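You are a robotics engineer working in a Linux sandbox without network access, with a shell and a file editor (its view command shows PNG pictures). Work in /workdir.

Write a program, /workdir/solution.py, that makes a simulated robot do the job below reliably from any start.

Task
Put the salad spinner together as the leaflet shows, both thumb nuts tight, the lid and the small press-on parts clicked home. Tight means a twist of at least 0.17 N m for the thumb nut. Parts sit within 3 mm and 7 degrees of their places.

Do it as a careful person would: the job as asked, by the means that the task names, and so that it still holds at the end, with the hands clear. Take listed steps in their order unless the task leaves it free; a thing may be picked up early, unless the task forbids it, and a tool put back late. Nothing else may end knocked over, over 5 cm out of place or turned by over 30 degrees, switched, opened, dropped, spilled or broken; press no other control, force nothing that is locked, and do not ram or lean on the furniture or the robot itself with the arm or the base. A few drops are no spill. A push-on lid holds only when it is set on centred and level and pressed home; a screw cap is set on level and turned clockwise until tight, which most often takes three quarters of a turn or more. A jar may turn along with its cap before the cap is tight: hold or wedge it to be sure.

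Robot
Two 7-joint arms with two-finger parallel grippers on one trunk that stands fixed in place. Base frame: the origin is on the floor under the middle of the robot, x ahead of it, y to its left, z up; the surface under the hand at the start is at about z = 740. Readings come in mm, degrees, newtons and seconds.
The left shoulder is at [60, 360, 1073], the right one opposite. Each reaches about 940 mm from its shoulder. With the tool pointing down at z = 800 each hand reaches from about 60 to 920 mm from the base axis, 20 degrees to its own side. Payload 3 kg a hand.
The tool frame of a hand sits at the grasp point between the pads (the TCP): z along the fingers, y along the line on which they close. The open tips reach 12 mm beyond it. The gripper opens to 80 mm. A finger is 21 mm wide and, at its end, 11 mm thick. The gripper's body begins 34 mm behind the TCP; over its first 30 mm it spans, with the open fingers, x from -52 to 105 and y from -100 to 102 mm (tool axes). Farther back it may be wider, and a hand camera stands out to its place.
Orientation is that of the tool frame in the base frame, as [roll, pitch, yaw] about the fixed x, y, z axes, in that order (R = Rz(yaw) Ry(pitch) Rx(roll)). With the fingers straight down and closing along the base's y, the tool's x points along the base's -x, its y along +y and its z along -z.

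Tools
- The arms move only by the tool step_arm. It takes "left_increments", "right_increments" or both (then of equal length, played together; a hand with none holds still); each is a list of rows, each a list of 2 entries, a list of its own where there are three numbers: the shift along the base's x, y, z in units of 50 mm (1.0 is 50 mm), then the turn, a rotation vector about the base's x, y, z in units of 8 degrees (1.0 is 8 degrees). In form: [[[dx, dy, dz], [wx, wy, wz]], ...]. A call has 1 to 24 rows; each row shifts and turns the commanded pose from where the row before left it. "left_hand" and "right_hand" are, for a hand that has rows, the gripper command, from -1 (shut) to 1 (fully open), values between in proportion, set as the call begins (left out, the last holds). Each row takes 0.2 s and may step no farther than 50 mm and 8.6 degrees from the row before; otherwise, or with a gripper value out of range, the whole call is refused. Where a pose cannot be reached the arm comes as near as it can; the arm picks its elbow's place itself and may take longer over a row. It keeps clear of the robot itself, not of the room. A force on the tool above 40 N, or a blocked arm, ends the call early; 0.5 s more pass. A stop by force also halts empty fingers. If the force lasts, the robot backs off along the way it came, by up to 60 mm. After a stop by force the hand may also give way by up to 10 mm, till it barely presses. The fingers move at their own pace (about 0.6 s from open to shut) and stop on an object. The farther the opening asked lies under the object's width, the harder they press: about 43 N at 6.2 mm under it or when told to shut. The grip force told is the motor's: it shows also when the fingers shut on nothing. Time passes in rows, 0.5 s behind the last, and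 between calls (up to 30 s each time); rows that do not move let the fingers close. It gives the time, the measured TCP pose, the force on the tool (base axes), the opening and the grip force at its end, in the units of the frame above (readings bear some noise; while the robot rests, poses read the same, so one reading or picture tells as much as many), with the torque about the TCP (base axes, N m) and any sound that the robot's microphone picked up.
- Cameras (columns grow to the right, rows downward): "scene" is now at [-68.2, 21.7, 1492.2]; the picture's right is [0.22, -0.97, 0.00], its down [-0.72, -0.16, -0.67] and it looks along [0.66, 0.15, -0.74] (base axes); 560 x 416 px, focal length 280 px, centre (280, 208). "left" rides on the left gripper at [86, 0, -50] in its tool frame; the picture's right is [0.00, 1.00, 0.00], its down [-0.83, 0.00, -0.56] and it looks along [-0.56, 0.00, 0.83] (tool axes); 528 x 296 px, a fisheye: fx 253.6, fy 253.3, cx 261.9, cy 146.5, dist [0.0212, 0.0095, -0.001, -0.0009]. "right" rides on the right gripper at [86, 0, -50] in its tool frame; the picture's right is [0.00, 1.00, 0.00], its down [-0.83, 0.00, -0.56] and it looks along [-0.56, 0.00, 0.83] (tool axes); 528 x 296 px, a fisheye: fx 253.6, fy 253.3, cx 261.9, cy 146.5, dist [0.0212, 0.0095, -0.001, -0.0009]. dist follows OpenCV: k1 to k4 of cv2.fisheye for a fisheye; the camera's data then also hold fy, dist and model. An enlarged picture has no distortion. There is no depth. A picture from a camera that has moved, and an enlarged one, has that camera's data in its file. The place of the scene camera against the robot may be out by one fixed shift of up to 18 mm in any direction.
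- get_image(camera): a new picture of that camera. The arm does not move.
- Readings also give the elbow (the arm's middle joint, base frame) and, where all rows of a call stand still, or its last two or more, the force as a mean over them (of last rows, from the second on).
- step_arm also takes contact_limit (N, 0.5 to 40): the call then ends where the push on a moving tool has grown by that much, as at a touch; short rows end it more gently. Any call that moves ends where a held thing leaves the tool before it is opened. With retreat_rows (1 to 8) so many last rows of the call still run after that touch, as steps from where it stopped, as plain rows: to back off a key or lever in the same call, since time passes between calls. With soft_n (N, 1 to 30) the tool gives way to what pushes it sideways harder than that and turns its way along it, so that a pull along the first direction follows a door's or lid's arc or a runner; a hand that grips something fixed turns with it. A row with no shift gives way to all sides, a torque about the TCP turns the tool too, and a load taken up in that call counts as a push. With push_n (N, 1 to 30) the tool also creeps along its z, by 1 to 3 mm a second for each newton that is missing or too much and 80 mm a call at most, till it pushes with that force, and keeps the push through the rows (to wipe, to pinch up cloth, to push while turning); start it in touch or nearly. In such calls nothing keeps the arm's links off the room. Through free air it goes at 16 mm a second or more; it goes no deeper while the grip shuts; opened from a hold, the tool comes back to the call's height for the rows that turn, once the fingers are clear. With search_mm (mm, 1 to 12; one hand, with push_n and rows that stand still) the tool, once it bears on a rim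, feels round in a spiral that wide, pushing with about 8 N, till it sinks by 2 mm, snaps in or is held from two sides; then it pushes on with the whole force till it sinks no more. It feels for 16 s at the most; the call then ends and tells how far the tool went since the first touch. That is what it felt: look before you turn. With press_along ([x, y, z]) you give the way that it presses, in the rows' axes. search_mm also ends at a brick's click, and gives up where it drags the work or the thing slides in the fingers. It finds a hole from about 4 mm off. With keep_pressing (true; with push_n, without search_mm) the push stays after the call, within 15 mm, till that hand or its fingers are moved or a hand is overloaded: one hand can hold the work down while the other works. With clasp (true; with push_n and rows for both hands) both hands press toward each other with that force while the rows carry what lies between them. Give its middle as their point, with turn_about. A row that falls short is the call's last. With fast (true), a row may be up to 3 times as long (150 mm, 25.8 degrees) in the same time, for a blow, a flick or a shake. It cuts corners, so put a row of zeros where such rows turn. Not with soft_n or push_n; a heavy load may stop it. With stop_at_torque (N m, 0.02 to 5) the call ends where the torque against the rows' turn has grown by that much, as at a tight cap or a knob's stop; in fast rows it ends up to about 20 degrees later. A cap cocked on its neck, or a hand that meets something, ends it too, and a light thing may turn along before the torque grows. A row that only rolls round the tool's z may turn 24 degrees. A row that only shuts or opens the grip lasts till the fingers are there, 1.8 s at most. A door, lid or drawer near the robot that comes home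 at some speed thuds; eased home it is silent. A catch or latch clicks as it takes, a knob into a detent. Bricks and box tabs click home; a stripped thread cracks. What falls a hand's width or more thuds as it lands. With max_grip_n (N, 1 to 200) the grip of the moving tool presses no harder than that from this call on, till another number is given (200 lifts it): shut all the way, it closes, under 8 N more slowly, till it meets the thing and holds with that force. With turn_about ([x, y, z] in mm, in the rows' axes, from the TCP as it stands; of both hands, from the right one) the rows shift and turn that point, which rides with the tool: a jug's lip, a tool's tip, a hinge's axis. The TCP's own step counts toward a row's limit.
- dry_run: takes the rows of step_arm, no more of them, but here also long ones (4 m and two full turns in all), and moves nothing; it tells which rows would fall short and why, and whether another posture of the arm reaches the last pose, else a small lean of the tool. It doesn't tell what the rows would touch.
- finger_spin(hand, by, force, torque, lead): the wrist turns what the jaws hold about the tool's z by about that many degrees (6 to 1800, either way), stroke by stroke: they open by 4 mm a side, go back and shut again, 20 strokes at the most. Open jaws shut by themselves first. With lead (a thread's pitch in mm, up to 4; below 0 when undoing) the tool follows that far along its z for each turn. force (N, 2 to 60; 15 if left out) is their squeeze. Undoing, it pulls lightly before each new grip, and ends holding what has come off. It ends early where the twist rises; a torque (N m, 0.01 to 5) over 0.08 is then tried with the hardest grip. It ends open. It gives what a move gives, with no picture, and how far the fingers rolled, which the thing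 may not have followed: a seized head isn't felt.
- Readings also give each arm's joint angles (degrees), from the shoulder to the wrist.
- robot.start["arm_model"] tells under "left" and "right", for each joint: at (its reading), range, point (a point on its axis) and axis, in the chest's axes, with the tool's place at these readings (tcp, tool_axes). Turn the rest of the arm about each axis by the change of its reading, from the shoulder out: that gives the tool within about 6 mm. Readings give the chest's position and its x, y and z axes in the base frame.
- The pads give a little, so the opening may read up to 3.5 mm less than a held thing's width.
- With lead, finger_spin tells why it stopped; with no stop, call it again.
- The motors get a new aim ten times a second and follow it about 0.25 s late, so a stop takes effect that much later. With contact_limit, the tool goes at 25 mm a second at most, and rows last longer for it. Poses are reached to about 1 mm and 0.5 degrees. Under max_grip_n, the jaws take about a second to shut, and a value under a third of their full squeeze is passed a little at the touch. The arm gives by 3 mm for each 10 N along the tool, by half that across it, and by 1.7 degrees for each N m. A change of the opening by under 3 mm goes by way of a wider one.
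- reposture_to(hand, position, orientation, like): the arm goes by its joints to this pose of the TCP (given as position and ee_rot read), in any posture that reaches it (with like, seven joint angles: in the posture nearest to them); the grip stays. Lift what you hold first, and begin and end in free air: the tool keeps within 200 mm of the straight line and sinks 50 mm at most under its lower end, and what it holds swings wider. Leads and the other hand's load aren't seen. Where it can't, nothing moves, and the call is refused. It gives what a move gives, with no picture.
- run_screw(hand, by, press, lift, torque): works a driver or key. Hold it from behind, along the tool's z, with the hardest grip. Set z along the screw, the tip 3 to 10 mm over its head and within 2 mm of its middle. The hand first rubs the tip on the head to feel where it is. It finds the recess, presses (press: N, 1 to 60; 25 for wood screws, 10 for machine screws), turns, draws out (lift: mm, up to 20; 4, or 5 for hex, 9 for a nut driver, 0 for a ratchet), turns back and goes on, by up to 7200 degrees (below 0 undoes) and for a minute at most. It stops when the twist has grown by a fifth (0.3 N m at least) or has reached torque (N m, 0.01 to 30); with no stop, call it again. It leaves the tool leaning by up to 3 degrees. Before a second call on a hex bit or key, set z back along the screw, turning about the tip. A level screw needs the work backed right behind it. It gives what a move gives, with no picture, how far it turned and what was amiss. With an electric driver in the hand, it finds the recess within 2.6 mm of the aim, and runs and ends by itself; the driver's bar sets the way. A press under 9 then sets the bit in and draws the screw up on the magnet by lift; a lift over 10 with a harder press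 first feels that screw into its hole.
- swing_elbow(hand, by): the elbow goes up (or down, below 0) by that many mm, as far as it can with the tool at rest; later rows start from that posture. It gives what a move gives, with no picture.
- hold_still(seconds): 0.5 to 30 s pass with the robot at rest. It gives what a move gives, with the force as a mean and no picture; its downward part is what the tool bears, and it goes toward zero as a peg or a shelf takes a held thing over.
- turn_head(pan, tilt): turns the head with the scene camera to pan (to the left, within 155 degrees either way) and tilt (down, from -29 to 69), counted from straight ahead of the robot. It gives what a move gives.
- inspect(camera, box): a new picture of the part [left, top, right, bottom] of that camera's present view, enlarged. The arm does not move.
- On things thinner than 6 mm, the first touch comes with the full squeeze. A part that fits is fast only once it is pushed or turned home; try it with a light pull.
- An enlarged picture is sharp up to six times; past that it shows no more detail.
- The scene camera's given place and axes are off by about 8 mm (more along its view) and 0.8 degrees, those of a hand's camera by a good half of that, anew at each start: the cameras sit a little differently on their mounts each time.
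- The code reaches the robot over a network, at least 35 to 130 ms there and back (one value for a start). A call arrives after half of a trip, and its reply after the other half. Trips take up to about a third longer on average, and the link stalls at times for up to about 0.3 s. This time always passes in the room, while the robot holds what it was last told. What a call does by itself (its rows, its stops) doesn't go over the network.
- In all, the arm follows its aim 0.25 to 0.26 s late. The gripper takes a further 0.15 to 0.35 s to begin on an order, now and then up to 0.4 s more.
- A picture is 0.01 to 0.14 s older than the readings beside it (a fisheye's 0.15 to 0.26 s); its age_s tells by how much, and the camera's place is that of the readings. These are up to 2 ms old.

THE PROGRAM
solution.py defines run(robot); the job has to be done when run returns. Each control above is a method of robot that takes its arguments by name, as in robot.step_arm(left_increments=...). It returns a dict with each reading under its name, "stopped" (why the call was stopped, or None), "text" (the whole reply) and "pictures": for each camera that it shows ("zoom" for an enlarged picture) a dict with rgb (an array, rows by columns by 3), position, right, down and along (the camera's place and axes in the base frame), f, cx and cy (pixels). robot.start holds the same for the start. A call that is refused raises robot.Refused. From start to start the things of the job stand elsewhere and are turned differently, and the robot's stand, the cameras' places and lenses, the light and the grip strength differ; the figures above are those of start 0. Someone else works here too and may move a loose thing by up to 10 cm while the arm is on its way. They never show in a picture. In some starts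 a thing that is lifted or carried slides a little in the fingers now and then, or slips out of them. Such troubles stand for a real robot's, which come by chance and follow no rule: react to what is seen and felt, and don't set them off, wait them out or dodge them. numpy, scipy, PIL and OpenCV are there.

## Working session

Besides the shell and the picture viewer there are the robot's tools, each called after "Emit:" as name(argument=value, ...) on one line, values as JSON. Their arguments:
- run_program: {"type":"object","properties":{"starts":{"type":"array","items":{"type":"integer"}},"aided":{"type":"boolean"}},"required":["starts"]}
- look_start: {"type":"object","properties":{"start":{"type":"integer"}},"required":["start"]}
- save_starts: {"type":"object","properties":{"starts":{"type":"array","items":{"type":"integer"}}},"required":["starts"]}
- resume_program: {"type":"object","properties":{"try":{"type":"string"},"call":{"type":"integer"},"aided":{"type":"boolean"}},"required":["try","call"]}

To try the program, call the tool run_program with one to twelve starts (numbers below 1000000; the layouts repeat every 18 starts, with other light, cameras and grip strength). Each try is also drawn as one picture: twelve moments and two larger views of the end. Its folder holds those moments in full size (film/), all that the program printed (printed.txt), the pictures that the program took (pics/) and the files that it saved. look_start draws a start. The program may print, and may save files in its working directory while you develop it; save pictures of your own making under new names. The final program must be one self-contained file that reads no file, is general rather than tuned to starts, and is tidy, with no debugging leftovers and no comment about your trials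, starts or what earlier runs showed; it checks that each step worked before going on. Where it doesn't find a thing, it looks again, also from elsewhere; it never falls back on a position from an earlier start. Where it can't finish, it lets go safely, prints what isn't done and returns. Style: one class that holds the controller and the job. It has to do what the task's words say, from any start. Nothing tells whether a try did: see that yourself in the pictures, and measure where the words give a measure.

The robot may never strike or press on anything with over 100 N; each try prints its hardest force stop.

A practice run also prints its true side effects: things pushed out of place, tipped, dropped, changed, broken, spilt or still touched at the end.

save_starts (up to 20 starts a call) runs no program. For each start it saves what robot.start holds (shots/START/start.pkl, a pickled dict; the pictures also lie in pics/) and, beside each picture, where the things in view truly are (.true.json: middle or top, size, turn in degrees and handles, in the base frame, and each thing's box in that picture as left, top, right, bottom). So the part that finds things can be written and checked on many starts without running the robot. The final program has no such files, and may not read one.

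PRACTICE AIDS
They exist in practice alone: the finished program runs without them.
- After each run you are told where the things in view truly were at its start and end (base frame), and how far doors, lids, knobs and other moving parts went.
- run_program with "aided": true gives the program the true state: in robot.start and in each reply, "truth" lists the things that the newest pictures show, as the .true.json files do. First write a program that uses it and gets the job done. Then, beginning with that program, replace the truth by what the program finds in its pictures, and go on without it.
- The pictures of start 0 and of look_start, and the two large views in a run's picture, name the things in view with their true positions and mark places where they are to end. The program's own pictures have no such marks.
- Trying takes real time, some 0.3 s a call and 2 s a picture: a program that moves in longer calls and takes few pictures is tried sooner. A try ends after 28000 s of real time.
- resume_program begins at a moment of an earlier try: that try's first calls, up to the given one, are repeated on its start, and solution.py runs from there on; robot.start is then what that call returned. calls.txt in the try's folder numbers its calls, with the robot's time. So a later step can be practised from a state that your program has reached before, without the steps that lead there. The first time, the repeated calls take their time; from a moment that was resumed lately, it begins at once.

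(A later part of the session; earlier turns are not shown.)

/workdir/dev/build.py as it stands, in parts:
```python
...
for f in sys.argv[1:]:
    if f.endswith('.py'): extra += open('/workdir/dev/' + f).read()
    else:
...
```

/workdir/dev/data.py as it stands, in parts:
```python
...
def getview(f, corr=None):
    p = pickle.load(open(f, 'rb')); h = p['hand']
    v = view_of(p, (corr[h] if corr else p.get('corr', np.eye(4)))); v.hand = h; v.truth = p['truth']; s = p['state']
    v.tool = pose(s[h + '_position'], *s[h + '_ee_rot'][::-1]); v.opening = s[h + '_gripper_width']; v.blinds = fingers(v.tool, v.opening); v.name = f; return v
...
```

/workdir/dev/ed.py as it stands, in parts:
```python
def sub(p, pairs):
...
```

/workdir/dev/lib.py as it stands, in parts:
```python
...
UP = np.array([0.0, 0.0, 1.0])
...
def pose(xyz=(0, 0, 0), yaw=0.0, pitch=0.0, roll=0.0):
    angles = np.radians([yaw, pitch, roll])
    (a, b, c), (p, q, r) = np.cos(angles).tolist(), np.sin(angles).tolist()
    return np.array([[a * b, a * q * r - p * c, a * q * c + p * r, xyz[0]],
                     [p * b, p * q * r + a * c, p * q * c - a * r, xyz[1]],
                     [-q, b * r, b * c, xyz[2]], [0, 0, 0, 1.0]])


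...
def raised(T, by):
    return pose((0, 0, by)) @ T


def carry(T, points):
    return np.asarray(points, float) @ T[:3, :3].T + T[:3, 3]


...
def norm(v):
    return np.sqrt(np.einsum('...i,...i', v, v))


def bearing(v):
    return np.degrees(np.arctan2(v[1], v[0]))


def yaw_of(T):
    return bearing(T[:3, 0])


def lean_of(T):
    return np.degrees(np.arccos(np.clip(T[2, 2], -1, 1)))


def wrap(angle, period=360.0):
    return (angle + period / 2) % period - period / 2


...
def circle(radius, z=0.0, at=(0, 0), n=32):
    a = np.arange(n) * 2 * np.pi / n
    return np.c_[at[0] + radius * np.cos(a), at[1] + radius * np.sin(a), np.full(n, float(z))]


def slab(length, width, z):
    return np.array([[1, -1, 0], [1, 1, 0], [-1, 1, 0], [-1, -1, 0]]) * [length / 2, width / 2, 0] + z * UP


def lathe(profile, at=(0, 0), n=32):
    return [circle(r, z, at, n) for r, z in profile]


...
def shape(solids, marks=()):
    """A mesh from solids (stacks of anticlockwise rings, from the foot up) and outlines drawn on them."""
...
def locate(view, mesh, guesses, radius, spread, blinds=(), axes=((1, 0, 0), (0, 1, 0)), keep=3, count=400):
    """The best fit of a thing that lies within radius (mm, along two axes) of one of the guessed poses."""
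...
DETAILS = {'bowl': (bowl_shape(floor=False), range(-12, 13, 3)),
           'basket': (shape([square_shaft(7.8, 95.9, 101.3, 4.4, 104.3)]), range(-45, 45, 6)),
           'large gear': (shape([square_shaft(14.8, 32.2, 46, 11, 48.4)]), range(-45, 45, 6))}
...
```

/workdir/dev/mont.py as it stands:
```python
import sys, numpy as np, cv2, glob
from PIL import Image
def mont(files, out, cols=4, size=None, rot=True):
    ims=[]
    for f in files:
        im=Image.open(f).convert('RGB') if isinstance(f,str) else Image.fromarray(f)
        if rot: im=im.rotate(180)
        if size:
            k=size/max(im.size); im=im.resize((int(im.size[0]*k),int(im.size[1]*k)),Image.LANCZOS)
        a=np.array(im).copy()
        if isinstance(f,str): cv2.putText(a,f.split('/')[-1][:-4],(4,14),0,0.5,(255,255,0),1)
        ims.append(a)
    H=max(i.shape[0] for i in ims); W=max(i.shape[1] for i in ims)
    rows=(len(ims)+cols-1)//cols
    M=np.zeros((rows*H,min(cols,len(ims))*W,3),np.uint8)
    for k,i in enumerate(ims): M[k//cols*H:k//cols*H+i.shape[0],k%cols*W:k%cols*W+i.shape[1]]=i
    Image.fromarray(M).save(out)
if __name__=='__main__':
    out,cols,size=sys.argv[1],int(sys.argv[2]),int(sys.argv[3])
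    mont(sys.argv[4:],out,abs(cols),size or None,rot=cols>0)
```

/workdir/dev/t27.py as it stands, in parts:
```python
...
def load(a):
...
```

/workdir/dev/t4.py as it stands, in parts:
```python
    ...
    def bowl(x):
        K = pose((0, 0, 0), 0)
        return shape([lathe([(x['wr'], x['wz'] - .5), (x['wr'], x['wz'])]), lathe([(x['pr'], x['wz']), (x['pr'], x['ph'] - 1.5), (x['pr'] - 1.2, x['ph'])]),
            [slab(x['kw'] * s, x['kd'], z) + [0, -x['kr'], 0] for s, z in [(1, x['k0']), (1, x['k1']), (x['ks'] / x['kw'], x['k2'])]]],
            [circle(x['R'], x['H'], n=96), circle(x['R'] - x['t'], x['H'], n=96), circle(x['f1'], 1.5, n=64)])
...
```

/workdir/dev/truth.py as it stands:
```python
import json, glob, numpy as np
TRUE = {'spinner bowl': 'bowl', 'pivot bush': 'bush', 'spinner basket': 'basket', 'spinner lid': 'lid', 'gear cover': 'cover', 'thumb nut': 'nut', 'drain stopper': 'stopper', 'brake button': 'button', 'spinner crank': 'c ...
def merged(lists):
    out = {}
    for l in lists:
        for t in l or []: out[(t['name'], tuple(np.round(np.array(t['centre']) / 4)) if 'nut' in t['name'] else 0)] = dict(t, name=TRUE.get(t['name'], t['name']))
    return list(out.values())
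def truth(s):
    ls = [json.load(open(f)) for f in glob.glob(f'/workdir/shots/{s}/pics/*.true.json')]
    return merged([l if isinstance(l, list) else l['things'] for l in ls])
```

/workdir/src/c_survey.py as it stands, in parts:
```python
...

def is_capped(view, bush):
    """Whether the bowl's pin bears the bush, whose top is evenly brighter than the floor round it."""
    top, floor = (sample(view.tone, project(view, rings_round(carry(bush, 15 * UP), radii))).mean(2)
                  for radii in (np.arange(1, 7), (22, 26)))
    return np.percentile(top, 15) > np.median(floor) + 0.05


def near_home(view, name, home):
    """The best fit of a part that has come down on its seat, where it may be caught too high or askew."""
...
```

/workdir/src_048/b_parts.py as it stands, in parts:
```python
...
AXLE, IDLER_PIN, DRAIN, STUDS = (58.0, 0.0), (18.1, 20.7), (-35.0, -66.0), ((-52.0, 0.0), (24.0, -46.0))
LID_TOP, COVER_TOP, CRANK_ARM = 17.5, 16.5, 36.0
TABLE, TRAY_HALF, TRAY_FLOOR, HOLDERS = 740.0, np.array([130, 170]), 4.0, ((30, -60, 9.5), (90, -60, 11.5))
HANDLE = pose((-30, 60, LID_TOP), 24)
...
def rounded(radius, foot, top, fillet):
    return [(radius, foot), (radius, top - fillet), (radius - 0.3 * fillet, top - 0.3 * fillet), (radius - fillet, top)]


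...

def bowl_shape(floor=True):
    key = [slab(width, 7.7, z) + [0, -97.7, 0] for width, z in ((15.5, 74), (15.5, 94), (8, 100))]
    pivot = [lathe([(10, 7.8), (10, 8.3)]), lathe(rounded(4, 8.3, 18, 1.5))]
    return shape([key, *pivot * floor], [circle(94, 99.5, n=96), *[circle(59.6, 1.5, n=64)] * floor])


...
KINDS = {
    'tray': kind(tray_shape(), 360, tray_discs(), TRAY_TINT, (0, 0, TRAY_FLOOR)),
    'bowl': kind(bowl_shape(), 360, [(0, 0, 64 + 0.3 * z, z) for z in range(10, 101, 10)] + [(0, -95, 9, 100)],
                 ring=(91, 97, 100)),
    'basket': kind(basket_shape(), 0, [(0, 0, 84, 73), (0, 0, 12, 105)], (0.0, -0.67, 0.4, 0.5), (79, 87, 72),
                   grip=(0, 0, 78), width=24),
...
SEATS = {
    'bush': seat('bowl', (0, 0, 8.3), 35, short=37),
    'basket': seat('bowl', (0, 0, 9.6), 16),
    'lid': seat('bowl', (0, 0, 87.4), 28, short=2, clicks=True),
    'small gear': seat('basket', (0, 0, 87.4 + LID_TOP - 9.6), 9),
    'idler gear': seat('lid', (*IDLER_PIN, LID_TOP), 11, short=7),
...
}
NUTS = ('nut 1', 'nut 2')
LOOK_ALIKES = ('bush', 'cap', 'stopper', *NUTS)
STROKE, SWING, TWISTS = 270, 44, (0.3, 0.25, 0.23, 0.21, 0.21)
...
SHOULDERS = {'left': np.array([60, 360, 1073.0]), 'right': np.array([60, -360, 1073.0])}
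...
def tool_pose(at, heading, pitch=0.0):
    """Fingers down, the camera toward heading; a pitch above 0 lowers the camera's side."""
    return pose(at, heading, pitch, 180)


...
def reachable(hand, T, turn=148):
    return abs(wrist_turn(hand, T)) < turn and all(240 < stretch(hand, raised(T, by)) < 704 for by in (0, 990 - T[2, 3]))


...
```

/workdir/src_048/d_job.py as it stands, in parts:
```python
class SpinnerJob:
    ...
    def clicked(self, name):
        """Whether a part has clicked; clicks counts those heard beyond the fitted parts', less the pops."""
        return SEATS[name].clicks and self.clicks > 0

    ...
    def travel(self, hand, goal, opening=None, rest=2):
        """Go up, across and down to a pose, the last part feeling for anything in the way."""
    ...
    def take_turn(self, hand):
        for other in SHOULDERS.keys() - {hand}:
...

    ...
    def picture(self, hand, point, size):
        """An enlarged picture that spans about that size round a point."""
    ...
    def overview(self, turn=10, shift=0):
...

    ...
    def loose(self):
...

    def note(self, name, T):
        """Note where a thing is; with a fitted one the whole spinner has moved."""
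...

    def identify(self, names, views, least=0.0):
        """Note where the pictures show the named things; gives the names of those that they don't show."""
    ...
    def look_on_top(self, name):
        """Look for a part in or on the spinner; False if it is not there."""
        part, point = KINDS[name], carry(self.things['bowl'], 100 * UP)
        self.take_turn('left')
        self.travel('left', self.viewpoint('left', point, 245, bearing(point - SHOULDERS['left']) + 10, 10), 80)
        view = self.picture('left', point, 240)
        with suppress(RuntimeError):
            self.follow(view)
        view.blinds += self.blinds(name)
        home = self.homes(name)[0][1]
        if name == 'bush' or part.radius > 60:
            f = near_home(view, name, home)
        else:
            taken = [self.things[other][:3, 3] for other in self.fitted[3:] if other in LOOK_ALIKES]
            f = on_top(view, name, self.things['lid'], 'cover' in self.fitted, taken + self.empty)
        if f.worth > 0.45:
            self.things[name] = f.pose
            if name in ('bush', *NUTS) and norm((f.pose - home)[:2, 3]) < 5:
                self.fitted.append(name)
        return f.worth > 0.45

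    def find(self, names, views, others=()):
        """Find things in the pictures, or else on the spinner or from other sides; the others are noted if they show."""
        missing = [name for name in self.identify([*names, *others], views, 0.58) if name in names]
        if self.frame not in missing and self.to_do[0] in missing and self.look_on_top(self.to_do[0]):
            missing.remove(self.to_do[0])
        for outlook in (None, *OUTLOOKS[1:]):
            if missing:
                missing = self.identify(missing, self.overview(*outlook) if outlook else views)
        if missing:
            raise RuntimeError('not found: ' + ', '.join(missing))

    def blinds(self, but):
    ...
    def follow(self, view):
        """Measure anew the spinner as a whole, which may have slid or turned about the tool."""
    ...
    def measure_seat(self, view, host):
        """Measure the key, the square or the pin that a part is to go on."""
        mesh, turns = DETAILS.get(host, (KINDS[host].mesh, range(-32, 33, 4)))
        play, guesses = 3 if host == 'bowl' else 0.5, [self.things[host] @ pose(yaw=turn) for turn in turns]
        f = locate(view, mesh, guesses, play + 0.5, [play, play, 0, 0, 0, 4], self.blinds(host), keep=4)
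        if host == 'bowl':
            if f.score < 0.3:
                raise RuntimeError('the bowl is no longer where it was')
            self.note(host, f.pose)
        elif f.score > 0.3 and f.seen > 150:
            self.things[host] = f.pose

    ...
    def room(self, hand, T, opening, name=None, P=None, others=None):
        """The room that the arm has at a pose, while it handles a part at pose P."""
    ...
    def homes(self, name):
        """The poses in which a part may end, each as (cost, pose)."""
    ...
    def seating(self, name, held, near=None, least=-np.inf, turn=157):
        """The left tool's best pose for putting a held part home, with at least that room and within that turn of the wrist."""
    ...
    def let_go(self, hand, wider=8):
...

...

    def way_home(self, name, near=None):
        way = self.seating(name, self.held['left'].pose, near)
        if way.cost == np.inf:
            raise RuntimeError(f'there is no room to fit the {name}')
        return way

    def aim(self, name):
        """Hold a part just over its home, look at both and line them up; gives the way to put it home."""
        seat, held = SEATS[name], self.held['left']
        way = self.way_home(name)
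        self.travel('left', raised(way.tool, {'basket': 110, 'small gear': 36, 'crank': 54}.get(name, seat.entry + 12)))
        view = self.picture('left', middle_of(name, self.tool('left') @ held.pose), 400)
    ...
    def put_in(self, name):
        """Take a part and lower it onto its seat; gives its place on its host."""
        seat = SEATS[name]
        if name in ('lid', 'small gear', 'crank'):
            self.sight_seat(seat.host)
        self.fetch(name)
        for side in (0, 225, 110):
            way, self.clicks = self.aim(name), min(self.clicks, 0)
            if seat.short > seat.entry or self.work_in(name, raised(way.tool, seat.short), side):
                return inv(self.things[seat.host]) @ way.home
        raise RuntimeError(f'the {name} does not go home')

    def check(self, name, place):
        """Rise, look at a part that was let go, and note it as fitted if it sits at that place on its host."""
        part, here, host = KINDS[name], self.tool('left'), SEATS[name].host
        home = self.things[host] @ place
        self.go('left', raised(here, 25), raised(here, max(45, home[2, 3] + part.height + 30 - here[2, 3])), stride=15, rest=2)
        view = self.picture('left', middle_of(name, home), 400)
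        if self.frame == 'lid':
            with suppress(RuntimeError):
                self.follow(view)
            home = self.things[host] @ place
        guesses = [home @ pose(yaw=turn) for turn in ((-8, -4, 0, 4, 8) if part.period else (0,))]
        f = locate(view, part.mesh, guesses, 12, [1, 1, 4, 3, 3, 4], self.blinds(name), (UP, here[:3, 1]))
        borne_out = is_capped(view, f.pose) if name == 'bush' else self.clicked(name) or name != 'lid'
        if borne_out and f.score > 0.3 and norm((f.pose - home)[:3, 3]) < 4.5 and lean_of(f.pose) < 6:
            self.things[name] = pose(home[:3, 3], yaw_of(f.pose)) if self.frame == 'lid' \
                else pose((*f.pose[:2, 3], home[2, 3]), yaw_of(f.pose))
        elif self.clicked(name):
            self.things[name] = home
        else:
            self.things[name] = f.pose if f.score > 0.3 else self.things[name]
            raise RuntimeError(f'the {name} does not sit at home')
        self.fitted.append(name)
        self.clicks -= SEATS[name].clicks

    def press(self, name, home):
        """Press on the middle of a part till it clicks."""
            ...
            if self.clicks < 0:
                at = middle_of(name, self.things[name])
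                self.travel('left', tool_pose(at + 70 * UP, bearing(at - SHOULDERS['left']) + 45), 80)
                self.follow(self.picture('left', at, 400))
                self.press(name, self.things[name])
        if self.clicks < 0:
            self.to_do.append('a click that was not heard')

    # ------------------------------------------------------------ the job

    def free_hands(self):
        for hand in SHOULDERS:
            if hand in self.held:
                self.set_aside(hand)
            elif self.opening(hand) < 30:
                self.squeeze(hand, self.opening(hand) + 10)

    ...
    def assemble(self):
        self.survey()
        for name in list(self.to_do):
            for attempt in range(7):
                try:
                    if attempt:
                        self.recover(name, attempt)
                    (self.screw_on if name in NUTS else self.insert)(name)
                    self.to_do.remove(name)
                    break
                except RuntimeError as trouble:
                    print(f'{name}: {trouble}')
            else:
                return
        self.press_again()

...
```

```bash
cd /workdir && cat src/a_geometry.py; cat dev/h.py dev/e10.py dev/e11.py 2>/dev/null || ls dev
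```

```text
from contextlib import suppress
from functools import cache, reduce
from itertools import product
from types import SimpleNamespace as Record

import cv2
import numpy as np
from scipy import ndimage
from scipy.optimize import linear_sum_assignment
from scipy.spatial import ConvexHull
from scipy.spatial.distance import cdist
from scipy.spatial.transform import Rotation

UP = np.array([0.0, 0.0, 1.0])


# ---------------------------------------------------------------- poses (4 x 4, mm and degrees)

def pose(xyz=(0, 0, 0), yaw=0.0, pitch=0.0, roll=0.0):
    angles = np.radians([yaw, pitch, roll])
    (a, b, c), (p, q, r) = np.cos(angles).tolist(), np.sin(angles).tolist()
    return np.array([[a * b, a * q * r - p * c, a * q * c + p * r, xyz[0]],
                     [p * b, p * q * r + a * c, p * q * c - a * r, xyz[1]],
                     [-q, b * r, b * c, xyz[2]], [0, 0, 0, 1.0]])


def twist(six):
    """The pose of a shift and a rotation vector."""
    T = pose(six[:3])
    T[:3, :3] = Rotation.from_rotvec(six[3:], degrees=True).as_matrix()
    return T


def between(A, B):
    """The shift and the rotation vector, in base axes, that lead from pose A to pose B."""
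    turn = Rotation.from_matrix(B[:3, :3] @ A[:3, :3].T).as_rotvec(degrees=True)
    return np.r_[B[:3, 3] - A[:3, 3], turn]


def stepped(T, six):
    """T shifted, and turned about its own origin, in base axes."""
    out = T.copy()
    out[:3, :3] = twist(six)[:3, :3] @ T[:3, :3]
    out[:3, 3] += six[:3]
    return out


def raised(T, by):
    return pose((0, 0, by)) @ T


def carry(T, points):
    return np.asarray(points, float) @ T[:3, :3].T + T[:3, 3]


def inv(T):
    return np.linalg.inv(T)


def norm(v):
    return np.sqrt(np.einsum('...i,...i', v, v))


def bearing(v):
    return np.degrees(np.arctan2(v[1], v[0]))


def yaw_of(T):
    return bearing(T[:3, 0])


def lean_of(T):
    return np.degrees(np.arccos(np.clip(T[2, 2], -1, 1)))


def wrap(angle, period=360.0):
    return (angle + period / 2) % period - period / 2


def polar(radius, angle, z=0.0):
    return np.array([radius * np.cos(np.radians(angle)), radius * np.sin(np.radians(angle)), z])


# ---------------------------------------------------------------- shapes

def circle(radius, z=0.0, at=(0, 0), n=32):
    a = np.arange(n) * 2 * np.pi / n
    return np.c_[at[0] + radius * np.cos(a), at[1] + radius * np.sin(a), np.full(n, float(z))]


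def slab(length, width, z):
    return np.array([[1, -1, 0], [1, 1, 0], [-1, 1, 0], [-1, -1, 0]]) * [length / 2, width / 2, 0] + z * UP


def lathe(profile, at=(0, 0), n=32):
    return [circle(r, z, at, n) for r, z in profile]


def hull(discs, z):
    """The outline round some discs (x, y, radius)."""
    points = np.vstack([circle(r, z, (x, y), 48) for x, y, r in discs])
    return points[ConvexHull(points[:, :2]).vertices]


def teeth(count, root, tip, thickness, z, phase=0.0):
    flank = [(root, -thickness / 2), ((root + tip) / 2, -thickness / 2), (tip, -thickness / 8)]
    tooth = np.array([(x, y, z) for x, y in flank + [(x, -y) for x, y in flank[::-1]]])
    return np.vstack([carry(pose(yaw=phase + 360 * k / count), tooth) for k in range(count)])


def shape(solids, marks=()):
    """A mesh from solids (stacks of anticlockwise rings, from the foot up) and outlines drawn on them."""
    points, faces = [], []
    for rings in solids:
        n, first = len(rings[0]), len(points)
        points += [*np.vstack(rings), rings[0].mean(0), rings[-1].mean(0)]
        foot, top, last = len(points) - 2, len(points) - 1, first + (len(rings) - 1) * n
        for i in range(n):
            j = (i + 1) % n
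            faces += [(foot, first + j, first + i), (top, last + i, last + j)]
            for a in range(first, last, n):
                faces += [(a + i, a + j, a + n + j), (a + i, a + n + j, a + n + i)]
    owner = {(f[k], f[(k + 1) % 3]): i for i, f in enumerate(faces) for k in range(3)}
    edges = [e for e in owner if e[0] < e[1]]
    sides = np.array([(owner[a, b], owner[b, a]) for a, b in edges])
    drawn = []
    for ring in marks:
        drawn += [(len(points) + i, len(points) + (i + 1) % len(ring)) for i in range(len(ring))]
        points += list(ring)
    points, faces = np.array(points), np.array(faces)
    normals = np.cross(*(points[faces[:, k]] - points[faces[:, 0]] for k in (1, 2)))
    normals /= norm(normals)[:, None] + 1e-12
    sharp = np.sum(normals[sides[:, 0]] * normals[sides[:, 1]], 1) < 0.45
    return Record(points=points, faces=faces, normals=normals, edges=np.array(edges), sides=sides,
                  sharp=sharp, drawn=np.array(drawn, int).reshape(-1, 2))


def facing(mesh, eye):
    return np.sum(mesh.normals * (eye - mesh.points[mesh.faces[:, 0]]), 1) > 1e-6


def hidden(mesh, eye, points):
    """Which of the points the mesh hides from the eye (all in the mesh's frame)."""
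    corners = mesh.points[mesh.faces[facing(mesh, eye)]] - eye
    if not len(corners) or not len(points):
        return np.zeros(len(points), bool)
    shares = np.linalg.inv(corners.transpose(2, 0, 1).swapaxes(0, 1)).astype(np.float32)
    rays = (points - eye).T.astype(np.float32)
    a, b, c = (shares[:, k] @ rays for k in range(3))
    return ((a > 0) & (b > 0) & (c > 0) & (a + b + c > 1.004)).any(0)


def contour(mesh, eye, count, wanted=lambda points: np.ones(len(points), bool)):
    """Evenly spread points, with their tangents, on the wanted edges that the eye sees of the mesh."""
    front = facing(mesh, eye)[mesh.sides]
    edges = np.vstack([mesh.edges[(front[:, 0] != front[:, 1]) | (front.all(1) & mesh.sharp)], mesh.drawn])
    start, run = mesh.points[edges[:, 0]], np.diff(mesh.points[edges], axis=1)[:, 0]
    sight = (start - eye) / norm(start - eye)[:, None]
    lengths = norm(np.cross(run, sight)) + 1e-9
    ends = np.cumsum(lengths)
    spots = (np.arange(8 * count) + 0.5) * ends[-1] / (8 * count)
    k = np.searchsorted(ends, spots)
    share = 1 - (ends[k] - spots) / lengths[k]
    points = start[k] + share[:, None] * run[k]
    seen = np.flatnonzero(wanted(points))
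    seen = seen[::max(1, round(len(seen) / count))]
    seen = seen[~hidden(mesh, eye, points[seen])]
    return Record(points=points[seen], tangents=(run[k] / norm(run[k])[:, None])[seen],
                  edges=edges[k][seen], share=share[seen])


# ---------------------------------------------------------------- pictures

def view_of(picture, correction, blinds=()):
    """A picture with its camera's corrected pose and the blinds (mesh, pose) that stand in it."""
    given = np.eye(4)
    axes = np.c_[picture['right'], picture['down'], picture['along']]
    given[:3, :3], given[:3, 3] = Rotation.from_matrix(axes).as_matrix(), picture['position']
    rgb = np.asarray(picture['rgb'])
    return Record(rgb=rgb, tone=cv2.GaussianBlur(np.log(rgb.astype(np.float32) + 20), (0, 0), 0.8),
                  given=given, pose=given @ correction, blinds=list(blinds), dist=picture.get('dist'),
                  f=np.array([picture['f'], picture.get('fy', picture['f'])]),
                  centre=np.array([picture['cx'], picture['cy']]) - 0.5)


def pixels(view, local):
    """The pixels of points given in the camera's frame."""
    if view.dist is None:
        return view.centre + view.f * local[..., :2] / np.maximum(local[..., 2:], 1e-3)
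    off = norm(local[..., :2]) + 1e-9
    angle = np.arctan2(off, local[..., 2])
    angle = angle * (1 + sum(k * np.minimum(angle, 1.4) ** (2 * i + 2) for i, k in enumerate(view.dist)))
    return view.centre + view.f * local[..., :2] * (angle / off)[..., None]


def project(view, points):
    return pixels(view, carry(inv(view.pose), points))


def on_level(view, pixel, z):
    """Where the ray through a pixel of an enlarged picture meets the level z."""
    flat = (np.asarray(pixel, float) - view.centre) / view.f
    ray = np.concatenate([flat, np.ones_like(flat[..., :1])], -1) @ view.pose[:3, :3].T
    return view.pose[:3, 3] + ray * ((z - view.pose[2, 3]) / ray[..., 2:])


def sample(image, at):
    return cv2.remap(image, at.astype(np.float32), None, cv2.INTER_LINEAR, borderMode=cv2.BORDER_REPLICATE)


def within(view, at, margin=3):
    return np.all((at >= margin) & (at <= np.array(view.rgb.shape[1::-1]) - 1 - margin), -1)


def traced(view, T, line):
    """The pixels and the picture's normals of a contour of a thing at pose T."""
    at = project(view, carry(T, line.points))
    along = project(view, carry(T, line.points + 0.05 * line.tangents)) - at
    along /= norm(along)[:, None] + 1e-12
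    return at, along[:, ::-1] * [1, -1]


def edges_near(view, at, normals, reach):
    """For each pixel: how far along its normal the likeliest edge lies, and how clear it is (0 to 1)."""
    steps = np.arange(-reach - 2, reach + 2.1, 0.5)
    line = at[:, None] + steps[:, None] * normals[:, None]
    aside = normals[:, None, ::-1] * [1, -1]
    tone = sum(sample(view.tone, line + s * aside) for s in (-1.5, 0, 1.5)) / 3
    slope = norm(tone[:, 2:] - tone[:, :-2])
    before, here, after = slope[:, :-2], slope[:, 1:-1], slope[:, 2:]
    peaks = np.where((here >= before) & (here > after), here, 0)
    clear = peaks ** 2 / (peaks ** 2 + 0.04 ** 2)
    best = np.argmax(clear * peaks ** 0.3 * np.exp(-0.7 * (steps[2:-2] / reach) ** 2), 1)
    b, h, a = (v[np.arange(len(at)), best] for v in (before, here, after))
    fraction = np.clip(0.5 * (b - a) / np.minimum(b - 2 * h + a, -1e-9), -0.5, 0.5)
    return steps[2:-2][best] + 0.5 * fraction, clear[np.arange(len(at)), best]


# ---------------------------------------------------------------- fitting shapes to pictures

def visible(view, mesh, T, blinds, count):
    """The contour of a thing at pose T, without what is out of the picture or behind a blind."""
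    eye = view.pose[:3, 3]
    line = contour(mesh, carry(inv(T), eye), count, lambda points: within(view, project(view, carry(T, points))))
    world, keep = carry(T, line.points), np.ones(len(line.points), bool)
    for blind, B in [*view.blinds, *blinds]:
        keep[keep] = ~hidden(blind, carry(inv(B), eye), carry(inv(B), world[keep]))
    return Record(points=line.points[keep], tangents=line.tangents[keep])


def fit(views, mesh, T, spread, blinds=(), reaches=(9, 5, 3, 2), count=400, mount_spread=None):
    """Move a thing's pose until its contours lie on the pictures' edges.

    spread tells how far each coordinate of the pose (shift and turn, in base axes) may be off.
    With mount_spread the camera's correction is found too. The score is the share of the contour
    that lies on an edge.
    """
    spread = np.r_[spread, mount_spread if mount_spread is not None else np.zeros(6)]
    free = np.flatnonzero(spread)
    stiffness = 1 / spread[free] ** 2
    x, score, seen = np.zeros(12), 0.0, 0
    for reach in reaches:
        here, marks = stepped(T, x[:6]), []
        for view in views:
            moved = Record(**{**vars(view), 'pose': view.pose @ twist(x[6:])})
            line = visible(moved, mesh, here, blinds, count)
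            if len(line.points):
                at, normals = traced(moved, here, line)
                off, clear = edges_near(moved, at, normals, reach)
                marks.append((view, line.points, at + off[:, None] * normals, normals, clear))
        seen = sum(len(m[1]) for m in marks)
        if seen < 20:
            return Record(pose=T, mount=np.eye(4), score=0.0, seen=seen)

        def misses(y):
            thing, mount = stepped(T, y[:6]), twist(y[6:])
            return np.concatenate([np.sum((pixels(v, carry(inv(v.pose @ mount) @ thing, p)) - goal) * n, 1)
                                   for v, p, goal, n, _ in marks])

        clear, miss = np.concatenate([m[4] for m in marks]), misses(x)
        slopes = np.stack([(misses(x + 1e-3 * np.eye(12)[k]) - miss) / 1e-3 for k in free], 1)
        step = np.zeros(len(free))
        for width in (1, 1, 0.6, 0.4, 0.3, 0.25, 0.25, 0.25):
            weight = 0.2 * clear / (1 + ((miss + slopes @ step) / (width * reach + 0.3)) ** 2) ** 2
            step = np.linalg.solve(slopes.T @ (slopes * weight[:, None]) + np.diag(stiffness),
                                   -slopes.T @ (weight * miss) - stiffness * x[free])
        x[free] += step
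        score = float(np.mean(clear * np.exp(-((miss + slopes @ step) / 1.3) ** 2)))
    return Record(pose=stepped(T, x[:6]), mount=twist(x[6:]), score=score, seen=seen)


def edge_directions(view):
    """For each pixel on an edge, twice the edge's direction as a vector."""
    gx, gy = (cv2.Sobel(view.tone, cv2.CV_32F, *d) / 8 for d in ((1, 0), (0, 1)))
    field = np.dstack([np.sum(gx * gx - gy * gy, 2), np.sum(2 * gx * gy, 2)])
    return field / (norm(field)[..., None] + 0.04 ** 2)


def locate(view, mesh, guesses, radius, spread, blinds=(), axes=((1, 0, 0), (0, 1, 0)), keep=3, count=400):
    """The best fit of a thing that lies within radius (mm, along two axes) of one of the guessed poses."""
    scale = view.f[0] / norm(guesses[0][:3, 3] - view.pose[:3, 3])
    step = max(radius / 14, 2 / scale)
    if not hasattr(view, 'directions'):
        view.directions = edge_directions(view)
    field = cv2.GaussianBlur(view.directions, (0, 0), 0.6 * step * scale)
    span = np.arange(-radius, radius + step / 2, step)
    shifts = np.array([(a, b) for a in span for b in span if np.hypot(a, b) <= radius + step]) @ np.array(axes)
    ranked = []
    for T in guesses:
        line = visible(view, mesh, T, blinds, count // 2)
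        if len(line.points) < 15:
            continue
        nx, ny = traced(view, T, line)[1].T
        at = project(view, carry(T, line.points) + shifts[:, None])
        match = np.sum(sample(field, at) * np.c_[nx * nx - ny * ny, 2 * nx * ny], 2) * within(view, at)
        match = match.mean(1)
        for _ in range(1 + keep // len(guesses)):
            k = np.argmax(match)
            ranked.append((match[k], pose(shifts[k]) @ T))
            match[norm(shifts - shifts[k]) < 2.5 * step] = -1
    ranked.sort(key=lambda r: -r[0])
    first = max(5, min(16, int(1.2 * step * scale) + 2))
    fits = [fit([view], mesh, T, spread, blinds, (first, 6, 4, 2), count) for _, T in ranked[:keep]]
    return max(fits, key=lambda f: f.score, default=Record(pose=guesses[0], score=0.0, seen=0))

import pickle, time, base64, zlib, traceback
np.set_printoptions(precision=1, suppress=True, linewidth=200)
TRUE = {'spinner bowl': 'bowl', 'pivot bush': 'bush', 'spinner basket': 'basket', 'spinner lid': 'lid', 'gear cover': 'cover', 'thumb nut': 'nut', 'drain stopper': 'stopper', 'brake button': 'button', 'spinner crank': 'crank', 'spinner grip': 'grip', 'axle cap': 'cap', 'gear tray': 'tray'}
KEEP = ('things', 'fitted', 'held', 'ground', 'leaflet', 'to_do', 'missed', 'empty', 'correction', 'n', 'mount', 'clicks')
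class Dev(SpinnerJob):
    n = 0; verbose = False; log = None
    def __init__(self, robot):
        extra = 0
        if 'left' not in robot.start.get('pictures', {}) or 'left_position' not in robot.start:
            st = dict(robot.hold_still(seconds=0.5)); st['pictures'] = {h: robot.get_image(camera=h)['pictures'][h] for h in ('left', 'right')}
            robot.start = st; extra = 3
        super().__init__(robot)
        self.log = open('log.txt', 'w')
        if 'STATE' in globals():
            self.__dict__.update(pickle.loads(zlib.decompress(base64.b64decode(STATE))))
        self.n += extra
    def jot(self, *a): print(f'#{self.n} {self.now["clock"]:.0f}s', *a, file=self.log, flush=True)
    def save(self, tag=''):
        pickle.dump({k: getattr(self, k) for k in KEEP}, open('s%04d.pkl' % self.n, 'wb')); self.jot('SAVED', tag)
    def call(self, control, **a):
        r = super().call(control, **a); self.n += 1
        if control == 'inspect':
            p = dict(r['pictures']['zoom']); p['state'] = {k: v for k, v in self.now.items() if k not in ('pictures', 'text', 'truth', 'arm_model')}; p['truth'] = r.get('truth'); p['hand'] = a['camera']; p['corr'] = self.correction.get(a['camera'])
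            p['job'] = {k: getattr(self, k) for k in KEEP}
            pickle.dump(p, open('p%04d.pkl' % self.n, 'wb'))
        odd = {k: v for k, v in r.items() if not k.startswith(('left', 'right', 'chest', 'head', 'clock', 'text', 'truth', 'pictures', 'stopped in', 'stops so far')) and v}
        if odd.get('stopped'): odd['stopped'] = odd['stopped'].split(';')[0].replace('the force on the tool changed by as much as was asked', 'TOUCH').replace('stopped in ', '')[:110]
        h = a.get('hand') or a.get('camera') or ('left' if 'left_increments' in a or control != 'step_arm' else 'right')
        who = '<'.join(f.name for f in traceback.extract_stack()[-2::-1] if f.name in vars(SpinnerJob) and f.name not in ('play', 'go', 'call'))[:40]
        self.jot(h[0], control if control != 'step_arm' else '', who, *self.reading(h), odd or '')
        return r
    def reading(self, h):
        L = self.now
        return L[h + '_position'], L[h + '_ee_rot'], 'F', L[h + '_force'], 'M', L[h + '_moment'], 'w', L[h + '_gripper_width']
    def say(self, h, tag='', *more): print(f'#{self.n}', tag, *self.reading(h), *more)
    def true(self, name):
        return [(t['centre'], t['foot_top_z'], t['yaw'], t['tilt']) for t in self.now.get('truth') or [] if TRUE.get(t['name'], t['name']) == name.rstrip(' 12')]
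def show(T): return np.r_[T[:3, 3], Rotation.from_matrix(T[:3, :3]).as_euler('ZYX', degrees=True)]
CAL0 = {'left': twist(np.array([0.214, 2.633, 7.496, 0.063, 0.321, -0.211])), 'right': twist(np.array([-3.494, -1.775, -5.914, -0.387, 0.314, -0.148])), }
def _logged(fn):
    def wrapper(view, mesh, guesses, *a, **k):
        f = fn(view, mesh, guesses, *a, **k)
        if JOB and (f.score > 0.3 or len(guesses) < 20): JOB[0].jot('   locate', ([n for n in KINDS if KINDS[n].mesh is mesh] + ['detail ' + n for n in DETAILS if DETAILS[n][0] is mesh])[0], show(f.pose), 'moved', between(guesses[len(guesses) // 2], f.pose), 'score %.2f' % f.score, f.seen)
        return f
    return wrapper
JOB = []; locate = _logged(locate)
import warnings; warnings.simplefilter('ignore')
class Whole(Dev):
    fails = 0; limit = 9
    def survey(self):
        if self.things:
            self.to_do = [n for n in self.to_do if n not in self.fitted[:-1] and (n in NUTS or n not in self.fitted)]
            return
        super().survey(); self.save('survey')
        for n, T in self.things.items(): self.jot('   found', n, show(T))
    def plan(self, name):
        w = super().plan(name)
        self.jot('PLAN', name, show(self.things[name]), 'cost %.1f' % w.cost, ('shove', w.shove) if w.shove is not None else (w.hand, show(w.tool), w.offset, None if w.rest is None else show(w.rest)))
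        return w
    def roll(self, by, stride, **o):
        r = super().roll(by, stride, **o)
        if o.get('stop_at_torque', 0) > 0.15: self.jot('TWIST', o['stop_at_torque'], 'ran' if r else 'STOP'); print('T%.2f%s' % (o['stop_at_torque'], '-' if r else '+'), end=' ')
        return r
    def recover(self, name, attempt):
        try: super().recover(name, attempt)
        except RuntimeError as e: self.failed(name, e); raise
    def failed(self, name, e):
        self.jot('FAILED', name, e, self.true(name)); print(f'#{self.n}', end=' '); self.fails += 1; self.save('fail')
        if self.fails >= self.limit: print(name, e); raise KeyboardInterrupt
    def step(self, fn, name):
        self.jot('INSERT', name)
        try: fn(name)
        except RuntimeError as e: self.failed(name, e); raise
        self.jot('FITTED', name, 'clicks', self.clicks, show(self.things[name]), self.true(name))
        self.to_do.remove(name); self.save(name); self.to_do.append(name)
        if self.clicks: print('CLICKS', self.clicks, name)
    def insert(self, name): self.step(super().insert, name)
    def screw_on(self, name): self.step(super().screw_on, name)
def run(robot):
    j = Whole(robot); JOB.append(j); t = time.process_time()
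    try: j.run()
    except KeyboardInterrupt: pass
    except Exception: print(traceback.format_exc()[-900:])
    j.jot('cpu', time.process_time() - t)
import random
class Dropping(Whole):
    """practice of the recovery: the harness itself opens the fingers once or twice over the spinner"""
    limit = 12
    def __init__(self, robot):
        super().__init__(robot)
        rnd = random.Random(str(robot.start['left_position']) + str(robot.start['right_position']))
        early = rnd.choice([('bush', 'entry'), ('basket', 'high'), ('basket', 'aim'), ('lid', 'high'), ('lid', 'aim'), ('lid', 'entry'), ('cover', 'high'), ('cover', 'aim'), ('large gear', 'aim')])
        late = rnd.choice([(n, w) for n in ('small gear', 'idler gear', 'nut 1', 'button', 'stopper', 'crank', 'cap', 'grip') for w in ('aim', 'entry')])
        self.drops = {early, late}
    def drop(self, when):
        held = self.held.get('left')
        if held and (held.name, when) in self.drops and self.on_spinner(self.tool('left')):
            self.drops.remove((held.name, when)); self.jot('DROP', held.name, when); print('[drop %s %s]' % (held.name, when), end=' ')
            self.squeeze('left', held.width + 8); self.squeeze('left', 0); self.squeeze('left', 0)
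    def lift_elbow(self, hand): super().lift_elbow(hand); self.drop('high')
    def measure_hold(self, hand, view): super().measure_hold(hand, view); self.drop('aim')
    def aim(self, name): w = super().aim(name); self.drop('entry'); return w
Whole = Dropping
```

```bash
cd /workdir && cp -r src src_048b && cat > /tmp/e1.py <<'EOF'
import sys; sys.path.insert(0, '/workdir/dev')
from ed import sub
sub('b_parts.py', [
("""def bowl_shape(floor=True):
    key = [slab(width, 7.7, z) + [0, -97.7, 0] for width, z in ((15.5, 74), (15.5, 94), (8, 100))]
    pivot = [lathe([(10, 7.8), (10, 8.3)]), lathe(rounded(4, 8.3, 18, 1.5))]
    return shape([key, *pivot * floor], [circle(94, 99.5, n=96), *[circle(59.6, 1.5, n=64)] * floor])
""",
"""def bowl_key():
    return [slab(width, 7.7, z) + KEY_AT for width, z in ((15.5, 74), (15.5, 94), (8, 100))]


def bowl_shape(floor=True):
    pivot = [lathe([(10, 7.8), (10, 8.3)]), lathe(rounded(4, 8.3, 18, 1.5))]
    return shape([bowl_key(), *pivot * floor], [circle(94, 99.5, n=96), *[circle(59.6, 1.5, n=64)] * floor])
"""),
("LID_TOP, COVER_TOP, CRANK_ARM = 17.5, 16.5, 36.0\n", "LID_TOP, COVER_TOP, CRANK_ARM, KEY_AT = 17.5, 16.5, 36.0, (0, -97.7, 0)\n"),
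("NUTS = ('nut 1', 'nut 2')\n", "NUTS, PRESS_ONS, ON_SQUARES = ('nut 1', 'nut 2'), ('button', 'stopper', 'cap', 'grip'), ('small gear', 'crank')\n"),
])
sub('c_survey.py', [
("""def is_capped(view, bush):""",
'''def turned_by_key(view, bowl):
    """The bowl's pose, turned to where its key shows clearly on the rim."""
    mesh = shape([bowl_key()])
    fits = [locate(view, mesh, [bowl @ pose(yaw=side + turn) for turn in range(0, 30, 2)], 1, [0.5, 0.5, 0, 0, 0, 3],
                   keep=2, count=100) for side in range(0, 360, 30)]
    f = max(fits, key=lambda f: f.score * (f.seen > 40))
    return pose(bowl[:3, 3], bearing(carry(f.pose, KEY_AT) - bowl[:3, 3]) + 90) if f.score > 0.5 else bowl


def is_capped(view, bush):'''),
])
sub('d_job.py', [
("""bearing(point - SHOULDERS['left']) + 10, 10), 80)""", """bearing(point - SHOULDERS['left']) + 10, 20), 80)"""),
("""        home = self.homes(name)[0][1]
        if name == 'bush' or part.radius > 60:
            f = near_home(view, name, home)
        else:
            taken""",
"""        home, stays = self.homes(name)[0][1], name == 'bush' or part.radius > 60
        f = near_home(view, name, home) if stays or name in ('crank', *PRESS_ONS) else Record(worth=0.0)
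        if f.worth < 0.6 and not stays:
            taken"""),
("""            if missing:
                missing = self.identify(missing, self.overview(*outlook) if outlook else views)
""",
"""            if missing:
                alike = [name for name in self.loose() if name in LOOK_ALIKES and set(missing) & set(LOOK_ALIKES)]
                unseen = self.identify([*dict.fromkeys(missing + alike)], self.overview(*outlook) if outlook else views)
                missing = [name for name in missing if name in unseen]
"""),
("""            self.note(host, f.pose)
        elif f.score > 0.3""", """            self.note(host, turned_by_key(view, f.pose))
        elif f.score > 0.3"""),
(("    def way_home(self, name, near=None):", "    def aim(self, name):"),
'''    def way_home(self, name, near=None):
        """The way to put the held part home; where room is short, a square hole may start a little askew."""
        held = self.held['left'].pose
        for play in (0, 4, -4, 8, -8, 12, -12) if name in ON_SQUARES else (0,):
            way = self.seating(name, held @ pose(yaw=play), near)
            if way.cost < np.inf:
                way.home = way.tool @ held
                return way
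        raise RuntimeError(f'there is no room to fit the {name}')

'''),
("        if name in ('lid', 'small gear', 'crank'):\n            self.sight_seat", "        if name in ('lid', *ON_SQUARES):\n            self.sight_seat"),
("""        if borne_out and f.score > 0.3 and norm((f.pose - home)[:3, 3]) < 4.5 and lean_of(f.pose) < 6:
""", """        off = (f.pose - home)[:3, 3]
        if borne_out and f.score > 0.3 and norm(off) < 4.5 and off[2] < 3 and lean_of(f.pose) < 6:
"""),
(("    def insert(self, name):", "    # ------------------------------------------------------------ the job"),
'''    def stand_over(self, name):
        """Look at the spinner from over a part's seat, with the hand turned so that it has room to press there."""
        home = self.homes(name)[0][1]
        at = carry(home, (KINDS[name].height + 12.3) * UP)
        poses = [tool_pose(at, heading) for heading in sorted(range(0, 360, 15), key=glare)]
        T = max(poses, key=lambda T: (reachable('left', T), self.room('left', T, 1, name, home)))
        self.take_turn('left')
        self.travel('left', raised(T, 45), 80)
        self.follow(self.picture('left', at, 400))

    def insert(self, name):
        """Put a part on its seat, unless it rests there already, and press it home if it is one that clicks."""
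        if name in self.fitted:
            return
        if name in PRESS_ONS and norm((self.things[name] - self.homes(name)[0][1])[:2, 3]) < 4:
            self.stand_over(name)
            place, self.clicks = pose(SEATS[name].at), min(self.clicks, 0)
        else:
            place = self.put_in(name)
            self.let_go('left')
        if SEATS[name].clicks and not self.clicked(name):
            self.press(name, self.things[SEATS[name].host] @ place)
        self.check(name, place)

    def press_again(self):
        """Where a catch has popped or was not heard, press the parts once more; the button presses the lid too."""
        for name in PRESS_ONS:
            if self.clicks < 0:
                self.stand_over(name)
                self.press(name, self.things[name])
        if self.clicks < 0:
            self.to_do.append('a click that was not heard')

'''),
("for attempt in range(7):", "for attempt in range(9):"),
])
EOF
python /tmp/e1.py && python dev/build.py h.py e10.py && cat dev/t27.py && cat dev/data.py | head -40
```

```text
"""survey test on recorded whole runs: worth of true parts, of false candidates"""
from data import *
import lib
from multiprocessing import Pool
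def surveys():
    out = []
    for r in sorted(glob.glob('/workdir/runs/0[345]*_start*')):
        s = sorted(glob.glob(r + '/s00[3-7]?.pkl')); ps = sorted(glob.glob(r + '/p00[012]?.pkl'))[:10]
        if s and len(ps) == 10 and ps[0].endswith('p0004.pkl') and pickle.load(open(ps[0], 'rb'))['truth']: out.append((r, s[0], ps))
    return out
def load(a):
    r, s, ps = a
    job = pickle.load(open(s, 'rb')); vs = [getview(f, job['correction']) for f in ps]
    T = {}
    for v in vs[::-1]:
        for t in v.truth:
            n = TRUE.get(t['name'], t['name'])
            if n == 'nut': n = 'nut 1' if 'nut 1' not in T or norm(np.subtract(T['nut 1']['centre'], t['centre'])) < 5 else 'nut 2'
            T[n] = t
    return job, vs, T
def one(a):
    job, vs, T = load(a); small = [n for n in KINDS if KINDS[n].radius < 60]
    known = {n: P for n, P in job['things'].items() if n not in small}
    seen = []
    def spy(views, name, at, radius=9):
        f = J(views, name, at, radius); seen.append(f); return f
    lib.judged = spy
    found = small_things(vs, small, known, job['leaflet'], [])
    out = [a[0].split('/')[-1].replace('start', '')]
    def near(f, n): return n in T and norm(middle_of(f.name, f.pose)[:2] - T[n]['centre'][:2]) < (22 if n == 'crank' else 8)
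    for n in small:
        f = [f for f in found if f.name == n]
        if not f: out.append(f'MISS {n}'); continue
        f = f[0]
        if not any(near(f, m) for m in (NUTS if n in NUTS else (n,))): out.append(f'WRONG {n} {f.worth:.2f} {f.pose[:2, 3].round()}')
        elif f.worth < 0.6: out.append(f'{n} {f.worth:.2f}')
    false = [f for f in seen if f.worth > 0.3 and not any(near(f, n) for n in small)]
    out += [f'| {f.name} {f.worth:.2f} {f.pose[:2, 3].round()}' for f in sorted(false, key=lambda f: -f.worth)[:2]]
    return ' '.join(out)
J = lib.judged
if __name__ == '__main__':
    for r in Pool(2).imap(one, surveys()): print(r, flush=True)
import pickle, glob, sys, time
from lib import *
from truth import merged, TRUE
from tools import draw
from mont import mont
np.set_printoptions(precision=2, suppress=True, linewidth=190)
def show(T): return np.r_[T[:3, 3], Rotation.from_matrix(T[:3, :3]).as_euler('ZYX', degrees=True)]
OFF = {'bowl': (0, -4.4), 'cover': (15, -7.6), 'crank': (15.5, 0)}
def true_pose(t):
    P = pose((*t['centre'][:2], t['foot_top_z'][0]), t['yaw'])
    return P @ pose((-np.array(OFF.get(t['name'], (0, 0)) + (0,))))
def getview(f, corr=None):
    p = pickle.load(open(f, 'rb')); h = p['hand']
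    v = view_of(p, (corr[h] if corr else p.get('corr', np.eye(4)))); v.hand = h; v.truth = p['truth']; s = p['state']
    v.tool = pose(s[h + '_position'], *s[h + '_ee_rot'][::-1]); v.opening = s[h + '_gripper_width']; v.blinds = fingers(v.tool, v.opening); v.name = f; return v
RUNS = sorted(glob.glob('/workdir/runs/01[78]_*'), key=lambda r: int(r.split('start')[1]))
def dataset(r, calibrated=True):
    corr = pickle.load(open(r + '/cal.pkl', 'rb')) if calibrated else None
    vs = [getview(f, corr) for f in sorted(glob.glob(r + '/p????.pkl'))]
    return Record(over=vs[:4] + vs[8:14], cover=vs[4:8], lid=vs[14:], truth=merged([v.truth for v in vs]), name=r.split('start')[1])
```

```bash
cd /workdir/dev && export OMP_NUM_THREADS=1 OPENBLAS_NUM_THREADS=1 && cat > t40.py <<'EOF'
from data import *
for r in sorted(glob.glob('/workdir/runs/04[678]_start*')):
    cur = None
    for l in open(r + '/log.txt'):
        if 'INSERT' in l: cur = l.strip().split('INSERT ')[1]
        if cur == 'lid' and 'inspect picture<sight_seat' in l:
            f = r + '/p%04d.pkl' % int(l.split()[0][1:]); v = getview(f); was = pickle.load(open(f, 'rb'))['job']['things']['bowl']
            t = [t for t in v.truth if t['name'] == 'spinner bowl']
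            if not t: continue
            g = locate(v, DETAILS['bowl'][0], [was @ pose(yaw=a) for a in range(-12, 13, 3)], 3.5, [3, 3, 0, 0, 0, 4], keep=4)
            P = turned_by_key(v, g.pose); e = lambda P: wrap(yaw_of(P) - t[0]['yaw'])
            print(r[-2:], '%+.1f %+.1f' % (e(g.pose), e(P)), end=';  ')
EOF
timeout 250 python t40.py; echo; timeout 320 python t27.py | grep -E "MISS|WRONG" 
```

```text
19 +0.5 +0.6;  20 -0.9 -0.8;  21 +0.3 +0.3;  24 +1.3 +1.3;  25 -0.0 -0.0;  27 +0.1 +0.1;  28 -0.1 -0.1;  29 -0.3 -0.5;  30 +0.5 +0.6;  31 -1.2 -1.1;  32 +0.8 +0.8;  33 -0.1 -0.3;  34 -0.1 -0.0;  34 -0.2 -0.1;  35 -0.7 -0.6;  36 -0.3 -0.3;  37 -1.0 -0.8;  40 +0.1 +0.1;  41 -0.5 -0.4;  42 +0.1 +0.1;  44 +0.5 +0.5;  46 +0.1 +0.2;  49 +0.4 +0.3;  50 -1.2 -1.2;  55 +1.2 +1.3;  55 +1.1 +1.2;  56 +0.9 +0.8;  57 -0.3 -0.3;  58 -7.2 -0.4;  58 +67.5 -0.6;  58 -1.8 -1.2;  59 -0.6 -0.6;  60 -0.3 -0.2;  61 -0.1 -0.0;  62 -0.7 -0.6;  63 +0.1 +0.1;  64 -0.1 -0.1;  
```

```bash
cd /workdir/dev && export OMP_NUM_THREADS=1 OPENBLAS_NUM_THREADS=1 && (time timeout 500 python t27.py > /tmp/t27.out) 2>&1 | grep real; wc -l /tmp/t27.out; grep -cE "MISS|WRONG" /tmp/t27.out; tail -3 /tmp/t27.out; cd .. ; python dev/build.py; python -m pyflakes solution.py 2>/dev/null; awk 'length > 135' solution.py | wc -l; head -12 solution.py; cat dev/build.py
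```

```text
real	4m7.897s
37 /tmp/t27.out
0
048_62
048_63 idler gear 0.55 | bush 0.44 [ 446. -370.] | cap 0.43 [ 449. -370.]
048_65 | nut 1 0.35 [379. 346.] | nut 2 0.35 [379. 346.]
0
from contextlib import suppress
from functools import cache, reduce
from itertools import product
from types import SimpleNamespace as Record

import cv2
import numpy as np
from scipy import ndimage
from scipy.optimize import linear_sum_assignment
from scipy.spatial import ConvexHull
from scipy.spatial.distance import cdist
from scipy.spatial.transform import Rotation
import sys, glob, base64, zlib
src = ''.join(open(f).read() for f in sorted(glob.glob('/workdir/src/[a-z]_*.py')))
extra = ''
for f in sys.argv[1:]:
    if f.endswith('.py'): extra += open('/workdir/dev/' + f).read()
    else:
        if ':' in f:
            run, n = f.split(':'); f = glob.glob(f'/workdir/runs/{run}*/s%04d.pkl' % int(n))[0]; print(f)
        extra += '\nSTATE = %r\n' % base64.b64encode(zlib.compress(open(f, 'rb').read()))
open('/workdir/solution.py', 'w').write(src + extra)
open('/workdir/dev/lib.py', 'w').write(src)
compile(src + extra, 'solution.py', 'exec')
```

```bash
cd /workdir && python - <<'EOF'
p='src/a_geometry.py'; s=open(p).read()
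if not s.startswith('"""'):
    s='''"""Puts a salad spinner together with a two-armed robot.

Every thing is found by fitting its shape to the edges in pictures of the hand cameras.
Each step is checked by sight, touch or sound, and is repeated after a new look where it did not work.
"""
''' + s
    open(p,'w').write(s)
EOF
python dev/build.py && cp -r src src_049; tail -3 solution.py
```

```text
def run(robot):
    SpinnerJob(robot).run()
```

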